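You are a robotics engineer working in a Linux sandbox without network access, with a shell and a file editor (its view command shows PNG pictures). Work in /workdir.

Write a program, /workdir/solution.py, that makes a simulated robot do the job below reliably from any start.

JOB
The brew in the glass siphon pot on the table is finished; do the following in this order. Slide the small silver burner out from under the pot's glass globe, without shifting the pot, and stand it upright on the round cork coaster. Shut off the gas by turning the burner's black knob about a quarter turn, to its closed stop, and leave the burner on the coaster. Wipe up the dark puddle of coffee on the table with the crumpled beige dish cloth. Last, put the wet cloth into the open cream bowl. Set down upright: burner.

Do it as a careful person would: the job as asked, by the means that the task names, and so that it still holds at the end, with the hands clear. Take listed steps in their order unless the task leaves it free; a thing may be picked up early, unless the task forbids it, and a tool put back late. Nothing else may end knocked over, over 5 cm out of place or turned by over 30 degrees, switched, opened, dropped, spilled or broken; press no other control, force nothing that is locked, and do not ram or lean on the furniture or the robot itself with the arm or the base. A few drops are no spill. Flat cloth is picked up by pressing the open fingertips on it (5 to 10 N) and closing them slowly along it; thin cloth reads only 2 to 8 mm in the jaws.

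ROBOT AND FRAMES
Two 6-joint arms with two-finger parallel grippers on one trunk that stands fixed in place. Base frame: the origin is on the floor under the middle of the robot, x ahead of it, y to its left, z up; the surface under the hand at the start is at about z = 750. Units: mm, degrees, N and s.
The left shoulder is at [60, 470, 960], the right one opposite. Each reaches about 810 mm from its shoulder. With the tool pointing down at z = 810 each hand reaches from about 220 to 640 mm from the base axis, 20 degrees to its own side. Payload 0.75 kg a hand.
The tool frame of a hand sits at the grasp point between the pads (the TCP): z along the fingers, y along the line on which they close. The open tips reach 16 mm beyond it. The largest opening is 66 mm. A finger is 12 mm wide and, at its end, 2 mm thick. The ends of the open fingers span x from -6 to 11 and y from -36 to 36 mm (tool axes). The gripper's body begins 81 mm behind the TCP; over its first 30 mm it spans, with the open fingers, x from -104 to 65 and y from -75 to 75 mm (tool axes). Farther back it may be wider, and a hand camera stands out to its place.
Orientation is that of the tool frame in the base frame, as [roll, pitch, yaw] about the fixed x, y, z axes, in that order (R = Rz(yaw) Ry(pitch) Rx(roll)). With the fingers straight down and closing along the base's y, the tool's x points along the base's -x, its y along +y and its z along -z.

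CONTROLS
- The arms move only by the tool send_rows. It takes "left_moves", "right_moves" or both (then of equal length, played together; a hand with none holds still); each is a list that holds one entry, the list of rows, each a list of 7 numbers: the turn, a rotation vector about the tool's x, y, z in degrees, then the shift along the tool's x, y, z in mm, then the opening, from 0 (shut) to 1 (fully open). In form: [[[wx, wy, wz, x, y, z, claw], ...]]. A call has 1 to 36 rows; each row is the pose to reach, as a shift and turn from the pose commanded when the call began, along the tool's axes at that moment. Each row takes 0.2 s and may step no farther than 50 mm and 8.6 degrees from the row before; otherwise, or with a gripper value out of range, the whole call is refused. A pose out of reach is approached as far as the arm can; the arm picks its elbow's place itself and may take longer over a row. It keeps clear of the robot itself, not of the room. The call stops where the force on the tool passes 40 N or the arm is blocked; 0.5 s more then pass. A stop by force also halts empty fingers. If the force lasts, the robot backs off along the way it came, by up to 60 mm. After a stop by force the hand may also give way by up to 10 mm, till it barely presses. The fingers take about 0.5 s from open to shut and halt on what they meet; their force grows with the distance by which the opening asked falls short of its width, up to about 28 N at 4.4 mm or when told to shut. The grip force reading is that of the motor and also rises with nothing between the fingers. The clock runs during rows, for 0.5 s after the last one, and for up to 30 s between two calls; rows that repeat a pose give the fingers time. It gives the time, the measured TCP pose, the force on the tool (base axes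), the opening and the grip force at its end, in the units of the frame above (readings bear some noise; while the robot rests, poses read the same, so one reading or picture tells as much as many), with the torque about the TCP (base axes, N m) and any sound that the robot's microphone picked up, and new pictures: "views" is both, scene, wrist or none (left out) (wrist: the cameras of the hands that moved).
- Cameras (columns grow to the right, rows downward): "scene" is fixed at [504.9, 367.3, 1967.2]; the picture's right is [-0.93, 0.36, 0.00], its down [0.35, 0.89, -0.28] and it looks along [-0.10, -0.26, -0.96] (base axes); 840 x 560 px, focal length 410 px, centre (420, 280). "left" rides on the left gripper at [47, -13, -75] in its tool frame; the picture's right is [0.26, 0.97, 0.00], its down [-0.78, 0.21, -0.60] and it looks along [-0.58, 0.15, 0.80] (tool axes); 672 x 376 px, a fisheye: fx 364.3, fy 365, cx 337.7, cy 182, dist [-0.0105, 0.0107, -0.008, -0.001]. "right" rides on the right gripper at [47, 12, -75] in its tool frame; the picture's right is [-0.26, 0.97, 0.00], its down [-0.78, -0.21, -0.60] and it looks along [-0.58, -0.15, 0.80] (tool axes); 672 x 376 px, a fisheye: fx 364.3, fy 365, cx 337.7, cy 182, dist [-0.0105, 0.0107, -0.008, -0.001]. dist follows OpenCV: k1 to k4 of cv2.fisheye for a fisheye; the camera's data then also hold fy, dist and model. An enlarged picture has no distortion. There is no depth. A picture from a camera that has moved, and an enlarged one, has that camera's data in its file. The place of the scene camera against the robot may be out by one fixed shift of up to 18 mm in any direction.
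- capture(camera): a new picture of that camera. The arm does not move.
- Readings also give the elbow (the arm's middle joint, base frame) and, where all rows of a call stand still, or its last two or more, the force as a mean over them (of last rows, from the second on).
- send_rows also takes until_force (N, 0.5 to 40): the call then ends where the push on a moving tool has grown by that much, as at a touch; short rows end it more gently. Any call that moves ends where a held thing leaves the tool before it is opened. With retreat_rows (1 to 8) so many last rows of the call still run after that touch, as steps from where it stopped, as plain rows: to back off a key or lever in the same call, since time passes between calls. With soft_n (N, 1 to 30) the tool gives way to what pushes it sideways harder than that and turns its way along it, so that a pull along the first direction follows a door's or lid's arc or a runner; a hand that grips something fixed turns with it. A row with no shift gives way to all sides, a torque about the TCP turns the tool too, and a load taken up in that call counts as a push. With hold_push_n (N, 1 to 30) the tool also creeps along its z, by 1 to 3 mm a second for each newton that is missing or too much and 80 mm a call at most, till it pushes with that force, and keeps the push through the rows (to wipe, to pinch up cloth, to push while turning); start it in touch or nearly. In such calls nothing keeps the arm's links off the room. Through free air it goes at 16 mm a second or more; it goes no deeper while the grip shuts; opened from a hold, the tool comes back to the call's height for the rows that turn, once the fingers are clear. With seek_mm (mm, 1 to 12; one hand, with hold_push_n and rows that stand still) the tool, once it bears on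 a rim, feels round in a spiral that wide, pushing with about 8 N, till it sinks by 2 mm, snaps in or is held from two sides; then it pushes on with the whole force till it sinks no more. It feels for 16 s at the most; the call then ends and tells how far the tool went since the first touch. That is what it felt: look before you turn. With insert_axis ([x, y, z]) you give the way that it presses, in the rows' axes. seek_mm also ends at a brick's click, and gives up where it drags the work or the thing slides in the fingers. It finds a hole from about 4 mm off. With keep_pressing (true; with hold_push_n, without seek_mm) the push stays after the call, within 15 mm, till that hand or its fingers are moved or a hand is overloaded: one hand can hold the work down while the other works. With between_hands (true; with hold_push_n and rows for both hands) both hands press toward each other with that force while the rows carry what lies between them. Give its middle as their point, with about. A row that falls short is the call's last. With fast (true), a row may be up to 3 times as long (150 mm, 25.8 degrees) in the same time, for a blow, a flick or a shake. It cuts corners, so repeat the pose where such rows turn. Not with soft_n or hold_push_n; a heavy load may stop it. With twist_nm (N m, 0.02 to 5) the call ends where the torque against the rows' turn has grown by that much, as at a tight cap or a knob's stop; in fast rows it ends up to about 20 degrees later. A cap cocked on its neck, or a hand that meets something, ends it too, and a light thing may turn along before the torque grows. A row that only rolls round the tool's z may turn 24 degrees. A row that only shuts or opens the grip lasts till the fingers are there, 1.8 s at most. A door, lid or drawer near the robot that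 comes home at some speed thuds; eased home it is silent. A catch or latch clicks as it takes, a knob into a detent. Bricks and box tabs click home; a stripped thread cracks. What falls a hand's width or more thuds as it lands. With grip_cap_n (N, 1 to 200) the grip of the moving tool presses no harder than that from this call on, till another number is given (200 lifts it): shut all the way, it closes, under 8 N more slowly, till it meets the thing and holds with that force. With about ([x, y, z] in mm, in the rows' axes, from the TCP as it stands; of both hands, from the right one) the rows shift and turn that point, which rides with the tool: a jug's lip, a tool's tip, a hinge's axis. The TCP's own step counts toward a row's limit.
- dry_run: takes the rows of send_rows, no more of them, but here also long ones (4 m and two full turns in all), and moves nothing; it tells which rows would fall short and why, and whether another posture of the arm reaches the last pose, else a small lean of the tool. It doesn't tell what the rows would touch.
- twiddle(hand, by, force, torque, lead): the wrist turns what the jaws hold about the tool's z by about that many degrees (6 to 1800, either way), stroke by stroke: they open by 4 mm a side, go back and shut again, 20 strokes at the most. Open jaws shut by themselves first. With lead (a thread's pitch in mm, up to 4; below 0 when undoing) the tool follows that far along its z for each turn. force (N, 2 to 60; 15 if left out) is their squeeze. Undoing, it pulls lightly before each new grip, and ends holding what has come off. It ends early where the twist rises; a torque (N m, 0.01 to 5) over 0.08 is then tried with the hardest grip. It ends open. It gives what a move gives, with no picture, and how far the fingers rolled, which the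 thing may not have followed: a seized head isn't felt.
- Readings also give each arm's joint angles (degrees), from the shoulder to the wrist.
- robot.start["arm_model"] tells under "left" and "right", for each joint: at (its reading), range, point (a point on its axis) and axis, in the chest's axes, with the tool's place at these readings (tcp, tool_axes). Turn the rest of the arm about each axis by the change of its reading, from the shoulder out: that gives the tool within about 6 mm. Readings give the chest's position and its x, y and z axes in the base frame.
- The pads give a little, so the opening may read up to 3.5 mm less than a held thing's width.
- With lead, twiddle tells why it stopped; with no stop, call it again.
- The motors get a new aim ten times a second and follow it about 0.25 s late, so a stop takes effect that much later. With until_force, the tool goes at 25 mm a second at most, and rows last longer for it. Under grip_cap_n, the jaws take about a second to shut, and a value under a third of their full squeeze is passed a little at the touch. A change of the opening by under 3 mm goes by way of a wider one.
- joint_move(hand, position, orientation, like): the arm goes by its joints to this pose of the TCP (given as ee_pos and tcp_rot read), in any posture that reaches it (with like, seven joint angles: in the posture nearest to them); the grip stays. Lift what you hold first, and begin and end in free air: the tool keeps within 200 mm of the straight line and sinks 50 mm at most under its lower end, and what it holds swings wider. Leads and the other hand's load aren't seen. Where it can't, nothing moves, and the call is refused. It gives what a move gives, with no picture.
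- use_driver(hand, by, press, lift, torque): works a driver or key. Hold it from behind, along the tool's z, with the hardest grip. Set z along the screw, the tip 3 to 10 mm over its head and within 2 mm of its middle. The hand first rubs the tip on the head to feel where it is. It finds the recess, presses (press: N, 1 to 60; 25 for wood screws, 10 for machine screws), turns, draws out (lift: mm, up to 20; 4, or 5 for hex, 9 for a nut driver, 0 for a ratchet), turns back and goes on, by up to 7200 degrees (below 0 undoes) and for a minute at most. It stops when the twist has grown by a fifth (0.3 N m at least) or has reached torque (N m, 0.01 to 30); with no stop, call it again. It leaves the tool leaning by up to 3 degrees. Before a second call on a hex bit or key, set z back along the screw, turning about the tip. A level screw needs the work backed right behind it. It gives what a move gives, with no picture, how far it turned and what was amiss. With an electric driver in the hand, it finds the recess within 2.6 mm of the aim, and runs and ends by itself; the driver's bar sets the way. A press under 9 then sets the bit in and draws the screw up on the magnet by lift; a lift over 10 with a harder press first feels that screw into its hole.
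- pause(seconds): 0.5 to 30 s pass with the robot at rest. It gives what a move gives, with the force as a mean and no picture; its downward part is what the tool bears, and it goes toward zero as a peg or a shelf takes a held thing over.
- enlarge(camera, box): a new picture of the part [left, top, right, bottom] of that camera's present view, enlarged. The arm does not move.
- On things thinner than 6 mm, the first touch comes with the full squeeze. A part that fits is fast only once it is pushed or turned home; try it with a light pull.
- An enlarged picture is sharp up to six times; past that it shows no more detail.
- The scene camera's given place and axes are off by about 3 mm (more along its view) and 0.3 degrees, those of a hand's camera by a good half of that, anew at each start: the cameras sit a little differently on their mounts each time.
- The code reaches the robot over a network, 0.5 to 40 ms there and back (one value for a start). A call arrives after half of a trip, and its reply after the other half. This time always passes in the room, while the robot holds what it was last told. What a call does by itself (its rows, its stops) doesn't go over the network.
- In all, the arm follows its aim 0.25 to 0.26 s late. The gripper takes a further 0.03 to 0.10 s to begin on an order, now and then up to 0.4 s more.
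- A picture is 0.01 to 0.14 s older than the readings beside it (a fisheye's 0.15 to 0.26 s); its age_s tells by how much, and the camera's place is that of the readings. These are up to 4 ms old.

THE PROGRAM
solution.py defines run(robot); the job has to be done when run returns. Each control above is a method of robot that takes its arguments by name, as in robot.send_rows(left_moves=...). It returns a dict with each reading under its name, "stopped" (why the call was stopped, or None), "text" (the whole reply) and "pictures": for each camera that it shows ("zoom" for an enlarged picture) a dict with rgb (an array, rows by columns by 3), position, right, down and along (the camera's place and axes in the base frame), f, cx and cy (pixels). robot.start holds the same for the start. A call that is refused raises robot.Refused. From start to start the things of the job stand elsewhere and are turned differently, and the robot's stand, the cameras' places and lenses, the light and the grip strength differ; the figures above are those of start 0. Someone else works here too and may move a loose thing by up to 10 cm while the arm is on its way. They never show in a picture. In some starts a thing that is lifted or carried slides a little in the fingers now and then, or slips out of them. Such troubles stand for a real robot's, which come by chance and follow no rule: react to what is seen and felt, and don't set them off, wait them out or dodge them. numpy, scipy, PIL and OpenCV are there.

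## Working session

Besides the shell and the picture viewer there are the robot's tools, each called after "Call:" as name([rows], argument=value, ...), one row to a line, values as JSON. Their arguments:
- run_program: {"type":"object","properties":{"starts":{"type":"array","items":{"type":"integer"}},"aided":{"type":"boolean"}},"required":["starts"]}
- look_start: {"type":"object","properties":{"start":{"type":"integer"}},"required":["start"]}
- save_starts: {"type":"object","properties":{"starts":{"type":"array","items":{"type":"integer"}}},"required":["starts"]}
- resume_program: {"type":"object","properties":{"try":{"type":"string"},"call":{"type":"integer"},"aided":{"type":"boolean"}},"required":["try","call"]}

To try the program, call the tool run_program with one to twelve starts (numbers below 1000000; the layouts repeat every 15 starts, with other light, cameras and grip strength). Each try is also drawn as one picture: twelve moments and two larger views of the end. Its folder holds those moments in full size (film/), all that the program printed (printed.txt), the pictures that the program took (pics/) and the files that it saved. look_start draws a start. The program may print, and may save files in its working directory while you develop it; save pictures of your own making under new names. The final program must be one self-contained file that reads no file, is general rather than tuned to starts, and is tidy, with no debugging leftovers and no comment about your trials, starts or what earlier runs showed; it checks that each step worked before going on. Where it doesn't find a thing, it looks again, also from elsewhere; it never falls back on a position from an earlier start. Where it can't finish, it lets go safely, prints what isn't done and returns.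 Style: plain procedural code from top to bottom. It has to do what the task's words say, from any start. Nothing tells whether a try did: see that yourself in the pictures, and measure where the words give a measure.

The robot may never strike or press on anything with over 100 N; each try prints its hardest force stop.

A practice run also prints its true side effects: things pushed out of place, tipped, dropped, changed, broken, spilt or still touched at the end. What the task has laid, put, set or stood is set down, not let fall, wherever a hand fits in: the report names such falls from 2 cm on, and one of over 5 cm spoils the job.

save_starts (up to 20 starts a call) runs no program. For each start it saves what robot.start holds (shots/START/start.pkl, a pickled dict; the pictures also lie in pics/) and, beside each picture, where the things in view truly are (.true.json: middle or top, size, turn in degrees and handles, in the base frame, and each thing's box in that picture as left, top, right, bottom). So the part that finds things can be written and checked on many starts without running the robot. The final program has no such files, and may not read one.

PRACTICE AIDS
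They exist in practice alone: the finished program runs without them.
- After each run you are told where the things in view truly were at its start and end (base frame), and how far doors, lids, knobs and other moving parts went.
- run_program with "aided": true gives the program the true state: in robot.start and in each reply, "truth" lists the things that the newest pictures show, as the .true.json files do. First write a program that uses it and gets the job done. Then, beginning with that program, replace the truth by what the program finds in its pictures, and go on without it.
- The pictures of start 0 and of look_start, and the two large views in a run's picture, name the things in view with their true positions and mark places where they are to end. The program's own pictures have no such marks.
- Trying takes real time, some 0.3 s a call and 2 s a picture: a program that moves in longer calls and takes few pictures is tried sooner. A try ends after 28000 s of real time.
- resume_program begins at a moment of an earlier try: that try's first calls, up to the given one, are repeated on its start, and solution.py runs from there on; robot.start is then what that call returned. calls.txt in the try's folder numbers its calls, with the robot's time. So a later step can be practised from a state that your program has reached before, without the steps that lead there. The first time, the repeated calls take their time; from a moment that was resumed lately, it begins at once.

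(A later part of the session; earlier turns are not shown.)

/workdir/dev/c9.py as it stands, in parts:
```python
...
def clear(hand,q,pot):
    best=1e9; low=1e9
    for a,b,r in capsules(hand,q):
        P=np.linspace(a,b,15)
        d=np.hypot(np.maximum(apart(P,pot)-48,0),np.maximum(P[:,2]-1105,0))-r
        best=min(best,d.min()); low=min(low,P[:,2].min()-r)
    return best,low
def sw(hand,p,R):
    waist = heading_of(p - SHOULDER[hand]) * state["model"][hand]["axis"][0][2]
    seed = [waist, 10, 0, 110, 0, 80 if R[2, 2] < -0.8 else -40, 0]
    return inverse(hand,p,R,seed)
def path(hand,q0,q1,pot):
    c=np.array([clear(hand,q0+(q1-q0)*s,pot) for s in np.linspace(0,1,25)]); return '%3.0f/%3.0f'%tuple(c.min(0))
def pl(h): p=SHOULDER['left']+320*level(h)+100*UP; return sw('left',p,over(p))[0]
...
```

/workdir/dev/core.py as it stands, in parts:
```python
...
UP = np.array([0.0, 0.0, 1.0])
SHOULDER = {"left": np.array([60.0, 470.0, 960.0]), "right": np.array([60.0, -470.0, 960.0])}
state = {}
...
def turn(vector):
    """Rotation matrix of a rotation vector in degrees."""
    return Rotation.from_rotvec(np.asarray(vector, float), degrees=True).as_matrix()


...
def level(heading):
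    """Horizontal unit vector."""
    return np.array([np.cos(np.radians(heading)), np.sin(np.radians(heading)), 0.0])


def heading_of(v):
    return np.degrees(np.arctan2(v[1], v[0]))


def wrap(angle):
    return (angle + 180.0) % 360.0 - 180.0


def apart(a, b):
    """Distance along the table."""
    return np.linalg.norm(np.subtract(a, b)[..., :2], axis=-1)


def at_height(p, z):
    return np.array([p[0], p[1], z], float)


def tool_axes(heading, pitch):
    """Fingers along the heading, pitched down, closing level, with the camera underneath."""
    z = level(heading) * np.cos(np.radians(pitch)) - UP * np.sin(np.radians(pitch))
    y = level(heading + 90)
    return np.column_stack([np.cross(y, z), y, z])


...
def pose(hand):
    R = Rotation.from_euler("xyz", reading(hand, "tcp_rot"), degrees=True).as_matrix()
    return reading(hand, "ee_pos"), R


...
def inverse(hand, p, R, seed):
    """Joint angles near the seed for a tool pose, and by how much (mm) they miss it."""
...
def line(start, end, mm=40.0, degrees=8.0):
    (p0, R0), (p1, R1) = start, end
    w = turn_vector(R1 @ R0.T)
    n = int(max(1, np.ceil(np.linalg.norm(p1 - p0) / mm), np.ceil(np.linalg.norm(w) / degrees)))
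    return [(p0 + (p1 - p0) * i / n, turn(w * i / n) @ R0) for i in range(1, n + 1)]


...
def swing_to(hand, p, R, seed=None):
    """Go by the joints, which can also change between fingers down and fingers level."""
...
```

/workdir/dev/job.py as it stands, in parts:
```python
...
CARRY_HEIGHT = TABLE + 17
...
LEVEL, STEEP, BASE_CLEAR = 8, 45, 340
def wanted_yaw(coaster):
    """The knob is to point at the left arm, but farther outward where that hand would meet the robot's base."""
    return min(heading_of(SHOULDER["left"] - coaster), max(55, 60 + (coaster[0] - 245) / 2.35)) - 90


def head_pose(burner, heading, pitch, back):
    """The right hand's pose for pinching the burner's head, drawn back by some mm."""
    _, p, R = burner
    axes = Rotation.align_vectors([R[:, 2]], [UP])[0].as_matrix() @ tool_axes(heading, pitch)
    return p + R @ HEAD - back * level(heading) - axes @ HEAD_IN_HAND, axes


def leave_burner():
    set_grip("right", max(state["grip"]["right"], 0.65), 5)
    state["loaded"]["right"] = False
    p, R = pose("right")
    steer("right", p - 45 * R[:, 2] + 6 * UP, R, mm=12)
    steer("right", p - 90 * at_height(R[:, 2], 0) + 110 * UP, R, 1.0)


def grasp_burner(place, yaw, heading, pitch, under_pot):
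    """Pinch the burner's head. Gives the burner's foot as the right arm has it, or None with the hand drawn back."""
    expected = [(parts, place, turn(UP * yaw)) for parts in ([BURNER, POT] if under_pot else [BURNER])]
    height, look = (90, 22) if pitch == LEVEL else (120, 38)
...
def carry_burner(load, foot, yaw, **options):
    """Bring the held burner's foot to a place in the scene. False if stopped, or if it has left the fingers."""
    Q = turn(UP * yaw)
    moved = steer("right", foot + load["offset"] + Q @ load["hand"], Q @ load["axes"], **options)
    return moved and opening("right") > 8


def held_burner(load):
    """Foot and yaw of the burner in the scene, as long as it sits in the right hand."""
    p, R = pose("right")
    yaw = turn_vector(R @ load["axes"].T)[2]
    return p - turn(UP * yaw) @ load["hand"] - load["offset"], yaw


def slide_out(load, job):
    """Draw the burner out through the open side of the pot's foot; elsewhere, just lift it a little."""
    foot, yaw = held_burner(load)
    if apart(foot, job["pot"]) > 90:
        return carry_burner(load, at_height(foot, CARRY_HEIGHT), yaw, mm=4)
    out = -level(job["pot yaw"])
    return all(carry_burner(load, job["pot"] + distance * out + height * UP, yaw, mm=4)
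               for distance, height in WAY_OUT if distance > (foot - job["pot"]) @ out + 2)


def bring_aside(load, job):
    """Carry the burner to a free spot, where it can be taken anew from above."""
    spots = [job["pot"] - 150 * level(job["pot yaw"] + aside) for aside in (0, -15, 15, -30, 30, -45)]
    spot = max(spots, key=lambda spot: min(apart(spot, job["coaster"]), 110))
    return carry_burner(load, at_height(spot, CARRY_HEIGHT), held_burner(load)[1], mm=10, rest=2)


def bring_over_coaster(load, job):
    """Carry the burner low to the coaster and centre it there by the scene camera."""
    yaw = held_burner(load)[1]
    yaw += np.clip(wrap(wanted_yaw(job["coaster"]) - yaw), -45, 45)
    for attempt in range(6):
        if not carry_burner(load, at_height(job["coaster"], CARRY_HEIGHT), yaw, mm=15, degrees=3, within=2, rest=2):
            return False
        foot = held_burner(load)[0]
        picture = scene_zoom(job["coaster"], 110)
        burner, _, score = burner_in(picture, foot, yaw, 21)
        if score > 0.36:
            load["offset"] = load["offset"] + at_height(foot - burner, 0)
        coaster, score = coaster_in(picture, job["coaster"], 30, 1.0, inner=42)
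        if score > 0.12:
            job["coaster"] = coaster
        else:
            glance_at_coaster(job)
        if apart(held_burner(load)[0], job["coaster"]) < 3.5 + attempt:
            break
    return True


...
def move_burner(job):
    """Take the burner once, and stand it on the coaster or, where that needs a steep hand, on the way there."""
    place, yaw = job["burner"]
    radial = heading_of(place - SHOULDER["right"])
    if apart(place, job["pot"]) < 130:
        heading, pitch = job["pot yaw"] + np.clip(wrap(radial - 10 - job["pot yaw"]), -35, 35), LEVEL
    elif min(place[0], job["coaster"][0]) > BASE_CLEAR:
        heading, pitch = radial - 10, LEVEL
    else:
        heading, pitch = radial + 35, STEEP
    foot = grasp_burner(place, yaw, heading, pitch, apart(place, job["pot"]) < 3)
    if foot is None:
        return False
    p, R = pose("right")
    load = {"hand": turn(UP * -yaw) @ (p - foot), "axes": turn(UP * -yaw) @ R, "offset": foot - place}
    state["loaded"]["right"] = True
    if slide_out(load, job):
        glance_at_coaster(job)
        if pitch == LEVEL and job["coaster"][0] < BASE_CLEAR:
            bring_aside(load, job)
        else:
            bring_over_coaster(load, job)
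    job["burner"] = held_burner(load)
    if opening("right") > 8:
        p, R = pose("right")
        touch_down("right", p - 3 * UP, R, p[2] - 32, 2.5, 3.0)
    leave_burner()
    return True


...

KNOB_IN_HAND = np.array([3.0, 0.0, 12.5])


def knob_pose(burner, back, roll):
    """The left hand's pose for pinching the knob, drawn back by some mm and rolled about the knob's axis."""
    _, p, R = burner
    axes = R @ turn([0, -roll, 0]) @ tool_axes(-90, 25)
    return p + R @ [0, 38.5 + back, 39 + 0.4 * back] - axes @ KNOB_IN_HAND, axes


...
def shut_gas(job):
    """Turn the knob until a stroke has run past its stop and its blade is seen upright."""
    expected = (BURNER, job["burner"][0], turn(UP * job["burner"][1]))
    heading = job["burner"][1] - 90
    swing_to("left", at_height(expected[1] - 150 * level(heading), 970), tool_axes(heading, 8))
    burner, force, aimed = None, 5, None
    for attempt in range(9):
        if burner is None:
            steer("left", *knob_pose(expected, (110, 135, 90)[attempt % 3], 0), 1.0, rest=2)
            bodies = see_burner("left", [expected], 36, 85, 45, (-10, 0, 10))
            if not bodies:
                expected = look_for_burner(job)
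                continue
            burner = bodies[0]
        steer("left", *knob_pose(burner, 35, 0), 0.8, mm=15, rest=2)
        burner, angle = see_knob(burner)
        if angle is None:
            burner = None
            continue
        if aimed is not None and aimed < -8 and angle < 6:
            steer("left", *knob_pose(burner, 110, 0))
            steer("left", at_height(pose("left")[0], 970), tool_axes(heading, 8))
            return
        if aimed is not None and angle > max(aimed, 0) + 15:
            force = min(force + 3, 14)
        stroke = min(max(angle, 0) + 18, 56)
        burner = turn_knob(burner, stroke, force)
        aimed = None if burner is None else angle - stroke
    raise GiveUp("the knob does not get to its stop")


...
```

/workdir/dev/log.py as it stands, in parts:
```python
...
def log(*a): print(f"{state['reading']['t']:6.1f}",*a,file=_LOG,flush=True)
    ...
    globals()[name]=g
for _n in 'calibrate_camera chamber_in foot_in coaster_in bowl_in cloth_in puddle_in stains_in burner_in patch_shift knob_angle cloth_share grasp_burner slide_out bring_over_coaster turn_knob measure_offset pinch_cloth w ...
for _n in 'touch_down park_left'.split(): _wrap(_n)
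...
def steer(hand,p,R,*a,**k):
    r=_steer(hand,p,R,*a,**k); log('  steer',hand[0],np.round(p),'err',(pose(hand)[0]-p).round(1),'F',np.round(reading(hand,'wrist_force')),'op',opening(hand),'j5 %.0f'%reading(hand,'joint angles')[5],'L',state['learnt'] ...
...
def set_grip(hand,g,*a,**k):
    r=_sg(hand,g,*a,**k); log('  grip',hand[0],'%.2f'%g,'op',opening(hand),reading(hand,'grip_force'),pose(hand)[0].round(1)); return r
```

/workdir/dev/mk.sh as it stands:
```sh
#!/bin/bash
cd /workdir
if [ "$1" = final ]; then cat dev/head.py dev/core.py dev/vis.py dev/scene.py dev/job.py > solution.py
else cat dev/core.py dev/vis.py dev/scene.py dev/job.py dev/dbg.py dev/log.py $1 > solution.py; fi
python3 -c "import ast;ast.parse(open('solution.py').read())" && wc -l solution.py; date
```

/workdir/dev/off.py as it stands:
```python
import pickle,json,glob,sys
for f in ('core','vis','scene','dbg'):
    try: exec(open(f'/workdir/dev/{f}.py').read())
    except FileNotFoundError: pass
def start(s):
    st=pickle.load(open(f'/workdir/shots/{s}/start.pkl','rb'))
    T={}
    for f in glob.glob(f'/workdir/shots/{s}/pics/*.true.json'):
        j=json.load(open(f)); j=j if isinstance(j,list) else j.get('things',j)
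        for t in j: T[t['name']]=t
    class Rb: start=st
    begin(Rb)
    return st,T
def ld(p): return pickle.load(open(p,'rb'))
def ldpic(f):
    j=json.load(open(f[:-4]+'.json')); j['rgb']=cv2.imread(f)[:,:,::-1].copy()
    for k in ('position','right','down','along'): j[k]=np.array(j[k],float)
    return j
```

```bash
cd /workdir; cat > dev/c10.py <<'E'
exec(open('/workdir/dev/c9.py').read().split('for s in range(35)')[0])
def follow(hand,q,poses,pot):
    js=[];cl=[];ms=[]
    for a,b in zip(poses,poses[1:]):
        row=[]
        for p,R in line(a,b,15,3):
            q0=q; q,m=inverse(hand,p,R,q); row.append((abs(q[5]),np.abs(q-q0).max(),clear(hand,q,pot)[0],m))
        r=np.array(row); js.append('[%2.0f %2.0f %3.0f%s]'%(r[:,0].min(),r[:,1].max(),r[:,2].min(),' MISS' if r[:,3].max()>1 else ''))
    return ' '.join(js),q
OFF=float(sys.argv[1]); PITCH=float(sys.argv[2])
for s in range(15):
    st,T=start(s)
    pot=at_height(T['glass brewing chamber']['centre'],750); co=at_height(T['coaster']['centre'],756)
    yaw=wanted_yaw(co); h=yaw-90
    if co[0]<350:
        spot=pot-[150,0,0]; hd=heading_of(spot-SHOULDER['right'])+OFF
        b=(0,spot,np.eye(3)); b2=(0,co,np.eye(3))
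        p0=(spot-90*level(35)+193*UP,tool_axes(35,8))
        poses=[p0,(spot-115*level(hd)+120*UP,tool_axes(hd,38)),head_pose(b,hd,PITCH,55),head_pose(b,hd,PITCH,0),head_pose(b2,hd+yaw,PITCH,0),(co-64*level(hd+yaw)+195*UP,tool_axes(hd+yaw,PITCH))]
        print(s,'R %3.0f %3.0f'%(hd,hd+yaw),follow('right',sw('right',*p0)[0],poses,pot)[0])
if len(sys.argv)>3:
  for s in range(15):
    st,T=start(s)
    pot=at_height(T['glass brewing chamber']['centre'],750); co=at_height(T['coaster']['centre'],756)
    yaw=wanted_yaw(co); b=(0,co,turn(UP*yaw))
    p0=(SHOULDER['left']+420*level(-70)+20*UP,tool_axes(-70,10)); q0=sw('left',*p0)[0]
    up=knob_pose(b,110,0); 
    print(s,'L',path('left',pl(20),q0,pot),path('left',q0,pl(-80),pot),follow('left',q0,[p0,(at_height(up[0],930),up[1]),up,knob_pose(b,35,0)],pot)[0])
E
python3 dev/c10.py 35 45 1; python3 dev/c10.py 55 45;  python3 dev/c10.py 45 35
```

```text
0 R  92 106 [31  9 100] [36  4  78] [35  3  46] [37  3  52] [46  2  79]
3 R  92  70 [31  9 100] [36  4  78] [35  3  46] [14 13  64] [ 8 18 212]
4 R  95  93 [26 10  96] [38  4  76] [38  4  42] [29  5  57] [30  2 150]
5 R  91  80 [25 11 102] [40  4  79] [40  4  48] [14  6  63] [14  5 216]
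6 R  86  63 [34  9 110] [36  3  83] [34  3  58] [15 11  74] [ 3 49 255]
8 R  90  55 [35  9 104] [35  3  80] [33  3  51] [15 15  69] [10 19 236]
9 R  92  76 [31  9 100] [36  4  78] [35  3  46] [17  9  63] [15  9 195]
11 R  92  57 [31  9 100] [36  4  78] [35  3  46] [13 15  65] [11 18 265]
12 R  92  59 [31  9 100] [36  4  78] [35  3  46] [13 15  65] [ 7 27 249]
14 R  88  68 [29  9 106] [37  4  81] [37  3  53] [16  9  69] [ 9 18 264]
0 L 111/923 244/923 [41  7 160] [43  4 160] [48  3 123]
1 L 182/923 301/923 [23  3 164] [25  3 164] [31  3 121]
2 L 111/923 244/923 [31  2 159] [34  4 159] [46  3 102]
3 L 111/923 244/923 [44  9  84] [63  2  84] [57  2  77]
4 L  79/923 244/923 [44 10 147] [56  4 147] [53  2 114]
5 L 121/923 293/923 [45 11 192] [64  3 192] [59  2 159]
6 L 182/923 301/923 [44  9 132] [61  2 132] [55  2 128]
7 L 150/923 294/923 [27  2 161] [30  3 161] [39  3 106]
8 L 146/923 252/923 [44  9  56] [69  2  56] [63  1  57]
9 L 111/923 244/923 [44 10 107] [60  3 107] [54  2  87]
10 L 150/923 294/923 [25  2 162] [27  3 162] [34  3 124]
11 L 111/923 244/923 [44  9  51] [69  2  51] [63  2  57]
12 L 111/923 244/923 [44  9  42] [69  2  42] [63  2  47]
13 L 150/923 294/923 [36  5 206] [38  4 206] [47  3 163]
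14 L 149/923 294/923 [44  9 117] [60  2 117] [54  2 117]
0 R 112 126 [35  8  68] [57  2  41] [55  2  13] [57  3  19] [65  2  45]
3 R 112  90 [35  8  68] [57  2  41] [55  2  13] [27  7  31] [27  5 212]
4 R 115 113 [30  9  64] [61  2  35] [60  3   9] [48  7  24] [49  2 115]
5 R 111 100 [28 10  70] [65  2  44] [65  4  15] [33 11  30] [34  2 181]
6 R 106  83 [38  8  79] [56  2  57] [54  2  24] [25  7  40] [25  6 254]
8 R 110  75 [40  8  73] [55  2  47] [52  2  17] [21 11  35] [16 12 236]
9 R 112  96 [35  8  68] [57  2  41] [55  2  13] [32  7  30] [32  3 188]
11 R 112  77 [35  8  68] [57  2  41] [55  2  13] [21 10  31] [15 12 265]
12 R 112  79 [35  8  68] [57  2  41] [55  2  13] [21 10  31] [18 10 249]
14 R 108  88 [33  9  74] [60  2  50] [58  2  19] [28  7  36] [28  5 264]
0 R 102 116 [33  9  84] [50  2  69] [47  2  35] [49  2  41] [59  2  65]
3 R 102  80 [33  9  84] [50  2  69] [47  2  35] [34  7  54] [27  7 211]
4 R 105 103 [28 10  81] [51  2  67] [48  3  31] [43  6  46] [44  2 139]
5 R 101  90 [27 10  87] [52  2  70] [50  3  38] [29  7  52] [29  3 205]
6 R  96  73 [36  8  95] [50  2  75] [47  2  48] [35  6  65] [22 10 254]
8 R 100  65 [38  8  89] [50  2  72] [46  2  41] [34  9  59] [ 6 19 235]
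9 R 102  86 [33  9  84] [50  2  69] [47  2  35] [35  6  53] [33  5 194]
11 R 102  67 [33  9  84] [50  2  69] [47  2  35] [33  8  54] [ 6 17 264]
12 R 102  69 [33  9  84] [50  2  69] [47  2  35] [33  8  54] [10 17 248]
14 R  98  78 [32  9  91] [50  2  73] [48  3  43] [35  6  59] [29  7 263]
```

```bash
cd /workdir; python3 - <<'E'
def sub(f,a,b,n=1):
    s=open(f).read(); assert s.count(a)==n,(f,a,s.count(a)); open(f,'w').write(s.replace(a,b))
J='dev/job.py'
sub(J,'''def leave_burner():
    set_grip("right", max(state["grip"]["right"], 0.65), 5)
    state["loaded"]["right"] = False
    p, R = pose("right")
    steer("right", p - 45 * R[:, 2] + 6 * UP, R, mm=12)
    steer("right", p - 90 * at_height(R[:, 2], 0) + 110 * UP, R, 1.0)


def grasp_burner(place, yaw, heading, pitch, under_pot):
    """Pinch the burner's head. Gives the burner's foot as the right arm has it, or None with the hand drawn back."""
''','''def leave_burner(pot):
    """Let go, and draw the right hand back from under the globe, or else up."""
    set_grip("right", max(state["grip"]["right"], 0.65), 5)
    state["loaded"]["right"] = False
    p, R = pose("right")
    heading = heading_of(R[:, 2])
    back, up = (55, 12) if apart(p, pot) < 110 else (12, 40)
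    steer("right", p - back * level(heading) + up * UP, R, mm=12)
    steer("right", p - (back + 50) * level(heading) + 110 * UP, tool_axes(heading, 15), 1.0)


def grasp_burner(place, yaw, heading, pitch, pot):
    """Pinch the burner's head. Gives the burner's foot as the right arm has it, or None with the hand drawn back."""
    under_pot = apart(place, pot) < 3
''')
sub(J,'''    leave_burner()
    return None''','''    leave_burner(pot)
    return None''')
sub(J,'''    leave_burner()
    return True
''','''    leave_burner(job["pot"])
''')
sub(J,'''    foot = grasp_burner(place, yaw, heading, pitch, apart(place, job["pot"]) < 3)
    if foot is None:
        return False
''','''    foot = grasp_burner(place, yaw, heading, pitch, job["pot"])
    if foot is None:
        return
''')
sub(J,'radial + 35, STEEP','radial + 42, STEEP')
sub(J,'''    spots = [job["pot"] - 150 * level''','''    spots = [job["pot"] - 160 * level''')
sub(J,'''    return carry_burner(load, at_height(spot, CARRY_HEIGHT), held_burner(load)[1], mm=10, rest=2)''','''    return carry_burner(load, at_height(spot, CARRY_HEIGHT), next_yaw(load, job, 22), mm=10, degrees=3, rest=2)''')
sub(J,'''    yaw = held_burner(load)[1]
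    yaw += np.clip(wrap(wanted_yaw(job["coaster"]) - yaw), -45, 45)
''','''    yaw = next_yaw(load, job, 45)
''')
sub(J,'''def slide_out(''','''def next_yaw(load, job, most):
    yaw = held_burner(load)[1]
    return yaw + np.clip(wrap(wanted_yaw(job["coaster"]) - yaw), -most, most)


def slide_out(''')
sub(J,'''    heading = job["burner"][1] - 90
    swing_to("left", at_height(expected[1] - 150 * level(heading), 970), tool_axes(heading, 8))
''','''    swing_to("left", *KNOB_READY)
    p, R = knob_pose(expected, 110, 0)
    steer("left", at_height(p, 930), R)
''')
sub(J,'''            steer("left", *knob_pose(burner, 110, 0))
            steer("left", at_height(pose("left")[0], 970), tool_axes(heading, 8))
''','''            p, R = knob_pose(burner, 90, 0)
            steer("left", at_height(p, 880), R)
            steer("left", *KNOB_READY)
''')
sub(J,'''KNOB_IN_HAND = np.array([3.0, 0.0, 12.5])
''','''KNOB_IN_HAND = np.array([3.0, 0.0, 12.5])
KNOB_READY = SHOULDER["left"] + 420 * level(-70) + 20 * UP, tool_axes(-70, 10)
''')
sub(J,'(110, 135, 90)[attempt % 3]','(110, 85, 125)[attempt % 3]')
s=open('dev/c10.py').read()
s=s.replace("spot=pot-[150,0,0]","spot=pot-[160,0,0]; pre=np.clip(yaw,-22,22)").replace("p0=(spot-90*level(35)+193*UP,tool_axes(35,8))","p0=(spot-62*level(35+pre)+187*UP,tool_axes(35+pre,15)); yaw-=pre").replace("(co-64*level(hd+yaw)+195*UP,tool_axes(hd+yaw,PITCH))","(co-18*level(hd+yaw)+122*UP,tool_axes(hd+yaw,PITCH)),(co-68*level(hd+yaw)+195*UP,tool_axes(hd+yaw,15))")
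open('dev/c10.py','w').write(s)
s=open('dev/log.py').read().replace("slide_out bring_over_coaster","slide_out bring_aside bring_over_coaster"); open('dev/log.py','w').write(s)
E
python3 dev/c10.py 42 45; dev/mk.sh
```

```text
0 R 100 100 [30  9  96] [43  3  74] [41  3  41] [40  4  52] [41  2  87] [44  5  98]
3 R 100  99 [23 12  95] [43  3  74] [41  3  41] [34  4  55] [35  4 197] [39  5 207]
4 R 103 103 [22 12  92] [45  3  69] [45  3  37] [38  5  50] [39  2 133] [42  5 142]
5 R  99  99 [18 14  98] [47  3  78] [47  4  43] [32  6  57] [33  2 182] [35  7 188]
6 R  93  93 [25 11 105] [43  3  87] [41  2  52] [32  4  67] [32  5 240] [35  5 249]
8 R  97  85 [27 11  99] [42  2  81] [39  2  45] [26  5  61] [25  7 235] [28  6 240]
9 R 100 100 [24 11  95] [43  3  74] [41  3  41] [35  4  54] [36  3 179] [40  5 188]
11 R 100  87 [23 12  95] [43  3  74] [41  3  41] [26  5  56] [24  7 263] [27  6 270]
12 R 100  88 [23 12  95] [43  3  74] [41  3  41] [27  5  56] [26  6 248] [29  6 254]
14 R  96  96 [21 12 101] [44  3  83] [44  3  47] [34  5  62] [34  4 255] [39  5 265]
1434 solution.py
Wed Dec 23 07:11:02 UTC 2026
```

Call:
run_program(starts=[3,11])

```text
start 3: the program ran to its end; ended at 385 s after 210 calls; force stops 0; side effects: none; picture: runs/019_start3/film.png
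truly, at the start (base frame, mm): butane burner middle [530.0, 30.0, 792.0], turned 180.0 degrees; coaster middle [262.0, -79.0, 753.0], turned 7.0 degrees; beige dish cloth middle [496.0, 388.0, 761.0], its own corners [[522.0, 366.0, 753.0], [460.0, 255.0, 754.0], [369.0, 473.0, 754.0], [605.0, 487.0, 755.0]], 68% lying open; cream waste bowl middle [330.0, 669.0, 784.0], turned 87.0 degrees; glass brewing chamber middle [530.0, 30.0, 979.0], turned 180.0 degrees; igniter button middle [530.0, -3.0, 795.0], slid to -0.0 (shut 0.0, open 4.0); paper towel middle [421.0, -234.0, 753.0], its own corners [[538.0, -204.0, 752.0], [342.0, -155.0, 760.0], [310.0, -265.0, 751.0], [514.0, -315.0, 751.0]], 93% lying open; bamboo stirring paddle middle [477.0, -246.0, 772.0], turned 142.0 degrees; glass siphon pot middle [554.0, 30.0, 850.0], turned 180.0 degrees; black chamber stand middle [438.0, -264.0, 786.0], turned 180.0 degrees; black coffee scoop middle [370.0, -330.0, 756.0], turned 142.0 degrees; smoked plastic grounds cup middle [259.0, -321.0, 778.0], turned 172.0 degrees
truly, at the end (base frame, mm): butane burner middle [260.0, -77.0, 798.0], turned 161.0 degrees; coaster middle [260.0, -80.0, 753.0], turned 6.0 degrees; beige dish cloth middle [339.0, 663.0, 792.0], its own corners [[340.0, 664.0, 760.0], [300.0, 648.0, 766.0], [334.0, 637.0, 762.0], [343.0, 691.0, 760.0]], 18% lying open; cream waste bowl middle [330.0, 669.0, 784.0], turned 87.0 degrees; black chamber stand middle [438.0, -264.0, 786.0], turned 180.0 degrees; black coffee scoop middle [370.0, -330.0, 756.0], turned 142.0 degrees; bamboo stirring paddle middle [477.0, -246.0, 772.0], turned 142.0 degrees; paper towel middle [421.0, -234.0, 753.0], its own corners [[538.0, -204.0, 752.0],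 [342.0, -155.0, 760.0], [310.0, -265.0, 751.0], [514.0, -315.0, 751.0]], 93% lying open; smoked plastic grounds cup middle [259.0, -321.0, 778.0], turned 172.0 degrees; glass brewing chamber middle [530.0, 30.0, 979.0], turned 180.0 degrees
truly, parts that move: igniter button slides from 0 (shut) to 4 (open) mm: -0 at the start, -0 to -0 on the way, -0 at the end; gas knob turns from 0 (shut) to 120 (open) degrees: 90 at the start, -0 to 90 on the way, -0 at the end
The job is done.

start 11: the program ran to its end; ended at 138 s after 89 calls; force stops 0; side effects: none; picture: runs/019_start11/film.png
truly, at the start (base frame, mm): butane burner middle [530.0, 30.0, 792.0], turned -180.0 degrees; coaster middle [221.0, -117.0, 753.0], turned -28.0 degrees; gas knob middle [530.0, 67.0, 789.0], turned to 90.0 degrees (shut 0.0, open 120.0); beige dish cloth middle [496.0, 389.0, 761.0], its own corners [[521.0, 366.0, 753.0], [459.0, 255.0, 754.0], [369.0, 473.0, 754.0], [605.0, 488.0, 755.0]], 68% lying open; cream waste bowl middle [272.0, 542.0, 784.0], turned 65.0 degrees; glass brewing chamber middle [530.0, 30.0, 979.0], turned 180.0 degrees; paper towel middle [421.0, -233.0, 753.0], its own corners [[538.0, -204.0, 752.0], [342.0, -155.0, 760.0], [311.0, -265.0, 751.0], [514.0, -315.0, 751.0]], 93% lying open; bamboo stirring paddle middle [477.0, -246.0, 772.0], turned 142.0 degrees; black chamber stand middle [438.0, -264.0, 786.0], turned -180.0 degrees; igniter button middle [530.0, -3.0, 795.0], slid to -0.0 (shut 0.0, open 4.0); glass siphon pot middle [554.0, 30.0, 850.0], turned 180.0 degrees; black coffee scoop middle [370.0, -330.0, 756.0], turned 142.0 degrees; smoked plastic grounds cup middle [259.0, -321.0, 778.0], turned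 172.0 degrees
truly, at the end (base frame, mm): butane burner middle [223.0, -115.0, 798.0], turned 132.0 degrees; coaster middle [224.0, -112.0, 753.0], turned -28.0 degrees; gas knob middle [251.0, -90.0, 795.0], turned to 90.0 degrees (shut 0.0, open 120.0); beige dish cloth middle [496.0, 389.0, 761.0], its own corners [[521.0, 366.0, 753.0], [459.0, 255.0, 754.0], [369.0, 473.0, 754.0], [605.0, 488.0, 755.0]], 68% lying open; cream waste bowl middle [272.0, 542.0, 784.0], turned 65.0 degrees; glass brewing chamber middle [530.0, 30.0, 979.0], turned 180.0 degrees; glass siphon pot middle [554.0, 30.0, 850.0], turned 180.0 degrees; black chamber stand middle [438.0, -264.0, 786.0], turned -180.0 degrees; black coffee scoop middle [370.0, -330.0, 756.0], turned 142.0 degrees; bamboo stirring paddle middle [477.0, -246.0, 772.0], turned 142.0 degrees; paper towel middle [421.0, -233.0, 753.0], its own corners [[538.0, -204.0, 752.0], [342.0, -155.0, 760.0], [311.0, -265.0, 751.0], [514.0, -315.0, 751.0]], 93% lying open; smoked plastic grounds cup middle [259.0, -321.0, 778.0], turned 172.0 degrees
truly, parts that move: gas knob turns from 0 (shut) to 120 (open) degrees: 90 at the start, 90 to 90 on the way, 90 at the end; igniter button slides from 0 (shut) to 4 (open) mm: -0 at the start, -0 to -0 on the way, -0 at the end
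Stopping: the left arm cannot reach [288. -80. 815.]. Not done: gas shut off; puddle wiped up; cloth into the bowl.
```

```bash
cd /workdir; grep -v "pic " runs/019_start11/log.txt | cut -c1-160 | sed -n '22,110p'
```

```text
  33.1 match 5 reach 6 q 0.64 [517.9  44.7 753.2] [ 2.7 -0.1  2.4] moved [-0.1  0.9  1. ]
  37.0   steer r [511.  36. 831.] err [-0.3 -0.   0.2] F [  9.  13. -13.] op 65.9 j5 -44 L [-0.7  0.  -0.  -0.1] 
  37.0 match 6 reach 6 q 0.62 [517.6  45.  753.7] [ 2.6 -0.1  2.7] moved [-0.3  0.3  0.5]
  41.6   grip r 0.00 op 25.0 18.5 [511.2  36.4 833.4]
  41.6 grasp_burner  -> [517.6  45.  753.7] [7.4s]
  43.0   steer r [507.  36. 835.] err [ 1.4 -0.6  0.2] F [ 14.  17. -17.] op 25.0 j5 -44 L [-0.7  0.  -0.  -0. ] 
  44.7   steer r [495.  36. 837.] err [ 1.  -0.9  1.5] F [ 12.  15. -18.] op 25.0 j5 -46 L [-0.6  0.  -0.  -0.1] 
  46.5   steer r [481.  36. 839.] err [-0.7 -0.   1.4] F [ 12.  16. -15.] op 25.0 j5 -47 L [-0.4  0.  -0.  -0.2] 
  48.2   steer r [467.  36. 844.] err [0.3 1.4 0.7] F [ 12.  15. -17.] op 25.0 j5 -48 L [-0.5  0.  -0.   0.1] 
  50.2   steer r [451.  36. 848.] err [-0.3 -0.6  0.3] F [  8.  10. -13.] op 25.4 j5 -50 L [-0.3  0.  -0.  -0.1] 
  53.1   steer r [411.  36. 850.] err [ 1.2 -0.1  0.3] F [  8.  15. -15.] op 25.0 j5 -54 L [-0.2  0.  -0.   0. ] 
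  53.1 slide_out  -> True 
  53.1 coaster_in  -> ([ 232. -117.  756.] 0.11) 
  56.0   steer r [348.  38. 850.] err [-0.5  1.7  1.1] F [ -1. -15.   5.] op 25.0 j5 -68 L [-0.2  0.4 -0.   0. ] 
  56.0 bring_aside  -> True 
  57.4   steer r [348.  40. 848.] err [-0.1 -0.2  0.4] F [ -1. -15.   6.] op 25.0 j5 -69 L [-0.2  0.4 -0.   0. ] 
  58.7   steer r [348.  40. 846.] err [-0.3  1.4 -1.4] F [-3. -5.  3.] op 25.0 j5 -68 L [-0.2  0.4 -0.   0. ] 
  59.9   steer r [348.  40. 844.] err [ 0.  -0.5  0.7] F [ -1. -10.   6.] op 25.0 j5 -69 L [-0.2  0.4 -0.   0. ] 
  61.2   steer r [348.  40. 841.] err [-0.1 -0.7  2.2] F [ -3. -15.   8.] op 25.0 j5 -69 L [-0.2  0.4 -0.   0. ] 
  62.6   steer r [348.  40. 838.] err [-0.3  0.8  4. ] F [-5. -6.  7.] op 25.0 j5 -69 L [-0.2  0.4 -0.   0. ] 
  62.6 touch_down (right [348.   39.7 848.5] R[-9.3 96.2 12.2] 819.50) -> 842.50 
  64.3   grip r 0.65 op 43.3 0.1 [348.2  40.8 840.9]
  66.0   steer r [337.  38. 881.] err [ 0.5 -1.9 -1.3] F [  4.  16. -11.] op 43.3 j5 -69 L [-0.2  0.4 -0.  -0.3] 
  67.6   steer r [288.  26. 951.] err [-0.7  0.7  0.1] F [ 2. 18. -7.] op 65.9 j5 -66 L [-0.2  0.4 -0.  -0.2] 
  67.6 burner_in  -> ([374.5  31.7 750. ] -18.63 0.60) 
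  67.6 coaster_in  -> ([341.5  41.7 756. ] 0.01) 
  72.7   steer r [394. -82. 870.] err [-3.8 -1.5 -0.3] F [-14.  -7.   4.] op 65.9 j5 -51 L [-0.2 -0.1  0.3 -0.2] 
  72.7 match 7 reach 36 q 0.62 [336.4  34.5 740.6] [ -2.8   2.2 -18.4] moved [-38.1   2.8  -9.4]
  78.5   steer r [350. -21. 823.] err [ 0.6 -0.5 -0.2] F [ 3.  1. -8.] op 65.9 j5 -41 L [-0.2 -0.1  0.2 -0.2] 
  78.5 match 8 reach 6 q 0.72 [343.   33.5 739.6] [ -2.9   1.7 -19.8] moved [ 6.6 -1.  -1. ]
  82.4   steer r [351.  10. 822.] err [ 0.   0.6 -0.5] F [ 2.  0. -8.] op 65.9 j5 -41 L [-0.3 -0.1  0.2 -0.2] 
  82.4 match 9 reach 6 q 0.77 [343.7  31.  741. ] [ -3.5   1.7 -18.6] moved [ 0.7 -2.4  1.3]
  89.0   steer r [348.  30. 824.] err [-0.4 -0.6  0.1] F [  0.   1. -10.] op 65.9 j5 -41 L [-0.5  0.1 -0.1 -0.2] 
  89.0 match 10 reach 6 q 0.79 [343.6  30.8 741.2] [ -3.2   1.9 -18.8] moved [-0.1 -0.2  0.3]
  93.3   grip r 0.00 op 25.0 19.4 [346.5  31.8 826.7]
  93.3 grasp_burner  -> [343.6  30.8 741.2] [4.3s]
  95.3   steer r [346.  32. 844.] err [-0.3  0.5  5.8] F [  4.   5. -11.] op 25.0 j5 -43 L [ 0.   0.2 -0.1 -0.2] 
  95.3 slide_out  -> True 
  95.3 coaster_in  -> ([ 232. -119.  756.] 0.64) 
  99.5   steer r [ 204. -120.  844.] err [0.9 0.8 0.6] F [  8.   9. -10.] op 25.0 j5 -21 L [-0.   0.2 -0.1  0. ] 
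  99.5 burner_in  -> ([ 229.9 -124.7  767.6] -45.50 0.37) 
  99.5 coaster_in  -> ([ 232. -120.  756.] 0.27) 
 102.9   steer r [ 207. -114.  844.] err [ 0.  -1.5 -0.5] F [-2.  2.  3.] op 25.0 j5 -20 L [-0.   0.3  0.4 -0.1] 
 102.9 burner_in  -> ([ 231.5 -121.5  766.5] -47.00 0.39) 
 102.9 coaster_in  -> ([ 231. -120.  756.] 0.29) 
 102.9 bring_over_coaster  -> True 
 105.0   steer r [ 207. -116.  840.] err [-0.2 -0.6 -0.5] F [-4. -3.  7.] op 25.0 j5 -21 L [-0.   0.3  0.4 -0.1] 
 106.1   steer r [ 207. -116.  838.] err [0.3 0.5 1.5] F [-2. -3.  6.] op 25.4 j5 -21 L [-0.   0.3  0.4 -0.1] 
 107.4   steer r [ 207. -116.  835.] err [0.5 0.8 3.1] F [-2. -3. 10.] op 25.0 j5 -21 L [-0.   0.3  0.4 -0.1] 
 109.0   steer r [ 207. -116.  833.] err [0.4 1.8 4.6] F [-1. -0. 10.] op 25.0 j5 -21 L [-0.   0.3  0.4 -0.1] 
 109.0 touch_down (right [ 207.2 -115.7  840.2] R[-96.1 108.7  39.8] 811.20) -> 837.30 
 110.7   grip r 0.65 op 43.3 0.2 [ 206.8 -114.6  834. ]
 112.5   steer r [ 206. -127.  874.] err [-0.1 -0.8 -1.9] F [ 6. 12. -7.] op 43.3 j5 -20 L [-0.3  0.3  0.4 -0.2] 
 114.6   steer r [ 203. -176.  944.] err [-1.4  1.2  1.1] F [-0.  3.  8.] op 65.9 j5 -58 L [-0.3  0.3  0.8 -0. ] 
 114.6 burner_in  -> ([ 233.5 -118.5  756. ] -47.03 0.55) 
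 114.6 coaster_in  -> ([ 234.5 -114.5  756. ] 0.37) 
 117.5   swing r [ 454. -401. 1020.] q [ 10. -12. 148.   0. -35.   0.]
 120.9   swing l [204.  75. 980.] q [ 70.  -1. 146.  -0. -45.   0.]
 124.2   steer l [350. -10. 930.] err [ 0.6 -0.  -1.1] F [-19.  16.   0.] op 65.9 j5 -89 L [ 0.   0.5 -0.3  0. ] 
 126.0   steer l [350. -10. 847.] err [ 1.  -1.   1.8] F [-4.  3.  4.] op 65.9 j5 -84 L [ 0.   0.5 -0.2  0.3] 
 126.0 match 11 reach 36 q 0.57 [ 241.4 -128.7  766.4] [ -0.9   0.8 -45. ] moved [  7.9 -10.2  10.4]
 129.9   steer l [302. -69. 826.] err [-0.4  0.8  0.8] F [-13.  16.   6.] op 53.0 j5 -76 L [0.  0.  0.3 0.3] 
 129.9 match 12 reach 6 q 0.67 [ 240.7 -125.1  764.5] [ -1.1   0.5 -43. ] moved [-0.7  3.5 -1.9]
 129.9 knob_angle  -> (90.00 0.60) 
 132.7   grip l 1.00 op 65.9 0.2 [301.2 -68.4 825.4]
 134.6   steer l [346. -23. 840.] err [ 1.7  1.  -3.3] F [-2. -1. -9.] op 65.9 j5 -82 L [-0.3 -0.1  0.3  0.3] 
 136.3   steer l [346. -23. 950.] err [-0.2  0.6  0. ] F [-0.  0. -8.] op 65.9 j5 -86 L [ 0.1 -0.5  0.3  0.3] 
 137.7   grip r 1.00 op 65.9 0.0 [ 453.6 -400.1 1008.4]
```

```bash
cd /workdir; awk '/slide_out/{f=1} /puddle_in/{f=0} f' runs/019_start3/log.txt | grep -v "pic \|steer" | cut -c1-150
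```

```text
  46.6 slide_out  -> True 
  46.6 coaster_in  -> ([270. -81. 756.] 0.38) 
  49.4 bring_aside  -> True 
  62.5 touch_down (right [385.7   0.  841.7] R[-9.9 99.2 16.1] 812.70) -> 820.50 
  64.2   grip r 0.65 op 43.2 0.0 [387.    1.4 819.6]
  67.5 burner_in  -> ([380.8  30.  750. ] -19.32 0.61) 
  67.5 coaster_in  -> ([377.8  25.  756. ] 0.01) 
  72.7 match 6 reach 36 q 0.69 [395.8  37.1 763.9] [  2.2   3.5 -26.6] moved [15.   7.1 13.9]
  76.7 match 7 reach 6 q 0.22 [396.2  43.3 770.5] [  0.8  10.6 -35.8] moved [0.4 6.2 6.5]
  76.7 match 8 reach 16 q 0.30 [407.2  21.6 780.3] [  1.8   4.5 -31.5] moved [ 11.5 -15.5  16.4]
  80.0   grip r 1.00 op 65.9 0.0 [409.8 -25.9 845.1]
  83.6 grasp_burner  -> None [3.5s]
  83.6 burner_in  -> ([342.8  68.  750. ] -38.82 0.23) 
  86.9   swing r [ 454. -401. 1020.] q [ 10. -12. 148.  -1. -34.   0.]
  86.9 burner_in  -> ([333.3  74.  750. ] -20.82 0.61) [16.5s]
  86.9 coaster_in  -> ([297.3  86.  756. ] 0.01) 
 106.2   swing r [ 386. -119.  950.] q [ 24.  27. 106. -96. -74.  50.]
 108.1 match 9 reach 36 q 0.71 [347.3  83.3 763.8] [  1.8   3.7 -28.5] moved [14.   9.4 13.8]
 112.2 match 10 reach 6 q 0.73 [340.   80.8 762.1] [  1.5   4.1 -27.7] moved [-7.3 -2.6 -1.7]
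 114.7 match 11 reach 6 q 0.73 [337.1  78.8 759.8] [  1.5   4.1 -27.4] moved [-2.9 -1.9 -2.3]
 121.2 match 12 reach 6 q 0.70 [334.6  78.2 758.2] [  2.3   5.  -26.8] moved [-2.5 -0.6 -1.5]
 123.4 match 13 reach 6 q 0.65 [335.5  77.4 758. ] [  1.5   4.6 -27.2] moved [ 0.9 -0.9 -0.2]
 127.8   grip r 0.00 op 25.1 20.0 [341.9  67.  841.9]
 127.8 grasp_burner  -> [335.5  77.4 758. ] [5.3s]
 129.7 slide_out  -> True 
 129.7 coaster_in  -> ([270. -81. 756.] 0.40) 
 133.4 burner_in  -> ([266.6 -85.5 768. ] -16.36 0.51) 
 133.4 coaster_in  -> ([269. -81. 756.] 0.39) 
 136.8 burner_in  -> ([270.  -80.4 767.6] -16.36 0.50) 
 136.8 coaster_in  -> ([269. -81. 756.] 0.39) 
 136.8 bring_over_coaster  -> True 
 145.8 touch_down (right [282.4 -82.7 856.5] R[-114.1   86.4   55.1] 827.50) -> 845.00 
 147.5   grip r 0.65 op 43.2 0.1 [281.7 -82.2 842.3]
 151.2 burner_in  -> ([270.  -78.9 756. ] -17.89 0.64) 
 151.2 coaster_in  -> ([270.  -79.9 756. ] 0.50) 
 154.8   swing r [ 454. -401. 1020.] q [ 10. -12. 148.  -0. -34.   0.]
 158.1   swing l [204.  75. 980.] q [ 70.  -1. 146.   0. -44.  -0.]
 162.2 match 14 reach 36 q 0.67 [261.1 -84.2 767. ] [ -1.6  -0.5 -17.8] moved [-8.9 -5.3 11. ]
 166.4 match 15 reach 6 q 0.56 [261.3 -81.5 764.3] [ -1.1  -0.3 -17.1] moved [ 0.2  2.8 -2.7]
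 166.4 knob_angle  -> (88.50 0.62) 
 171.1 match 16 reach 6 q 0.55 [259.1 -82.2 764.5] [ -2.9   0.4 -17.3] moved [-2.2 -0.7  0.2]
 174.9 match 17 reach 6 q 0.59 [258.8 -83.  764.4] [ -2.8   0.1 -18.8] moved [-0.3 -0.8 -0.1]
 179.1   grip l 0.00 op 15.9 5.9 [276.9 -35.8 808.3]
 185.5   grip l 0.55 op 35.9 0.0 [271.4 -33.2 806.8]
 186.8 turn_knob  -> ({..} [258.8 -83.  764.4] R[ -2.8   0.1 -18.8]) [1.9s]
 189.0 match 18 reach 6 q 0.57 [259.7 -83.9 764.9] [ -1.5  -0.6 -17.6] moved [ 0.9 -0.8  0.5]
 189.0 knob_angle  -> (33.00 0.65) 
 198.9 match 19 reach 6 q 0.51 [257.2 -83.4 764.4] [ -2.3   0.1 -18.5] moved [-2.4  0.4 -0.4]
 201.3 match 20 reach 6 q 0.58 [256.8 -83.7 764.2] [ -2.7   0.3 -19.9] moved [-0.5 -0.2 -0.3]
 205.4   grip l 0.00 op 15.9 6.8 [276.1 -38.3 809.4]
 212.3   grip l 0.55 op 35.9 0.1 [271.6 -34.3 808.3]
 213.6 turn_knob  -> ({..} [256.8 -83.7 764.2] R[ -2.7   0.3 -19.9]) [1.7s]
 215.8 match 21 reach 6 q 0.58 [259.  -82.9 764.7] [ -1.2  -0.8 -18.2] moved [2.3 0.8 0.5]
 215.8 knob_angle  -> (0.00 0.53) 
 224.2   swing l [ 116.  155. 1060.] q [ 80.  -6. 100.   0.  88.   0.]
 224.2 park_left (-80) -> None 
 224.2 burner_in  -> ([267.  -80.4 756. ] -19.39 0.65) 
 224.2 coaster_in  -> ([267.  -82.4 756. ] 0.51) 
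 224.2 park_left (-80) -> None 
```

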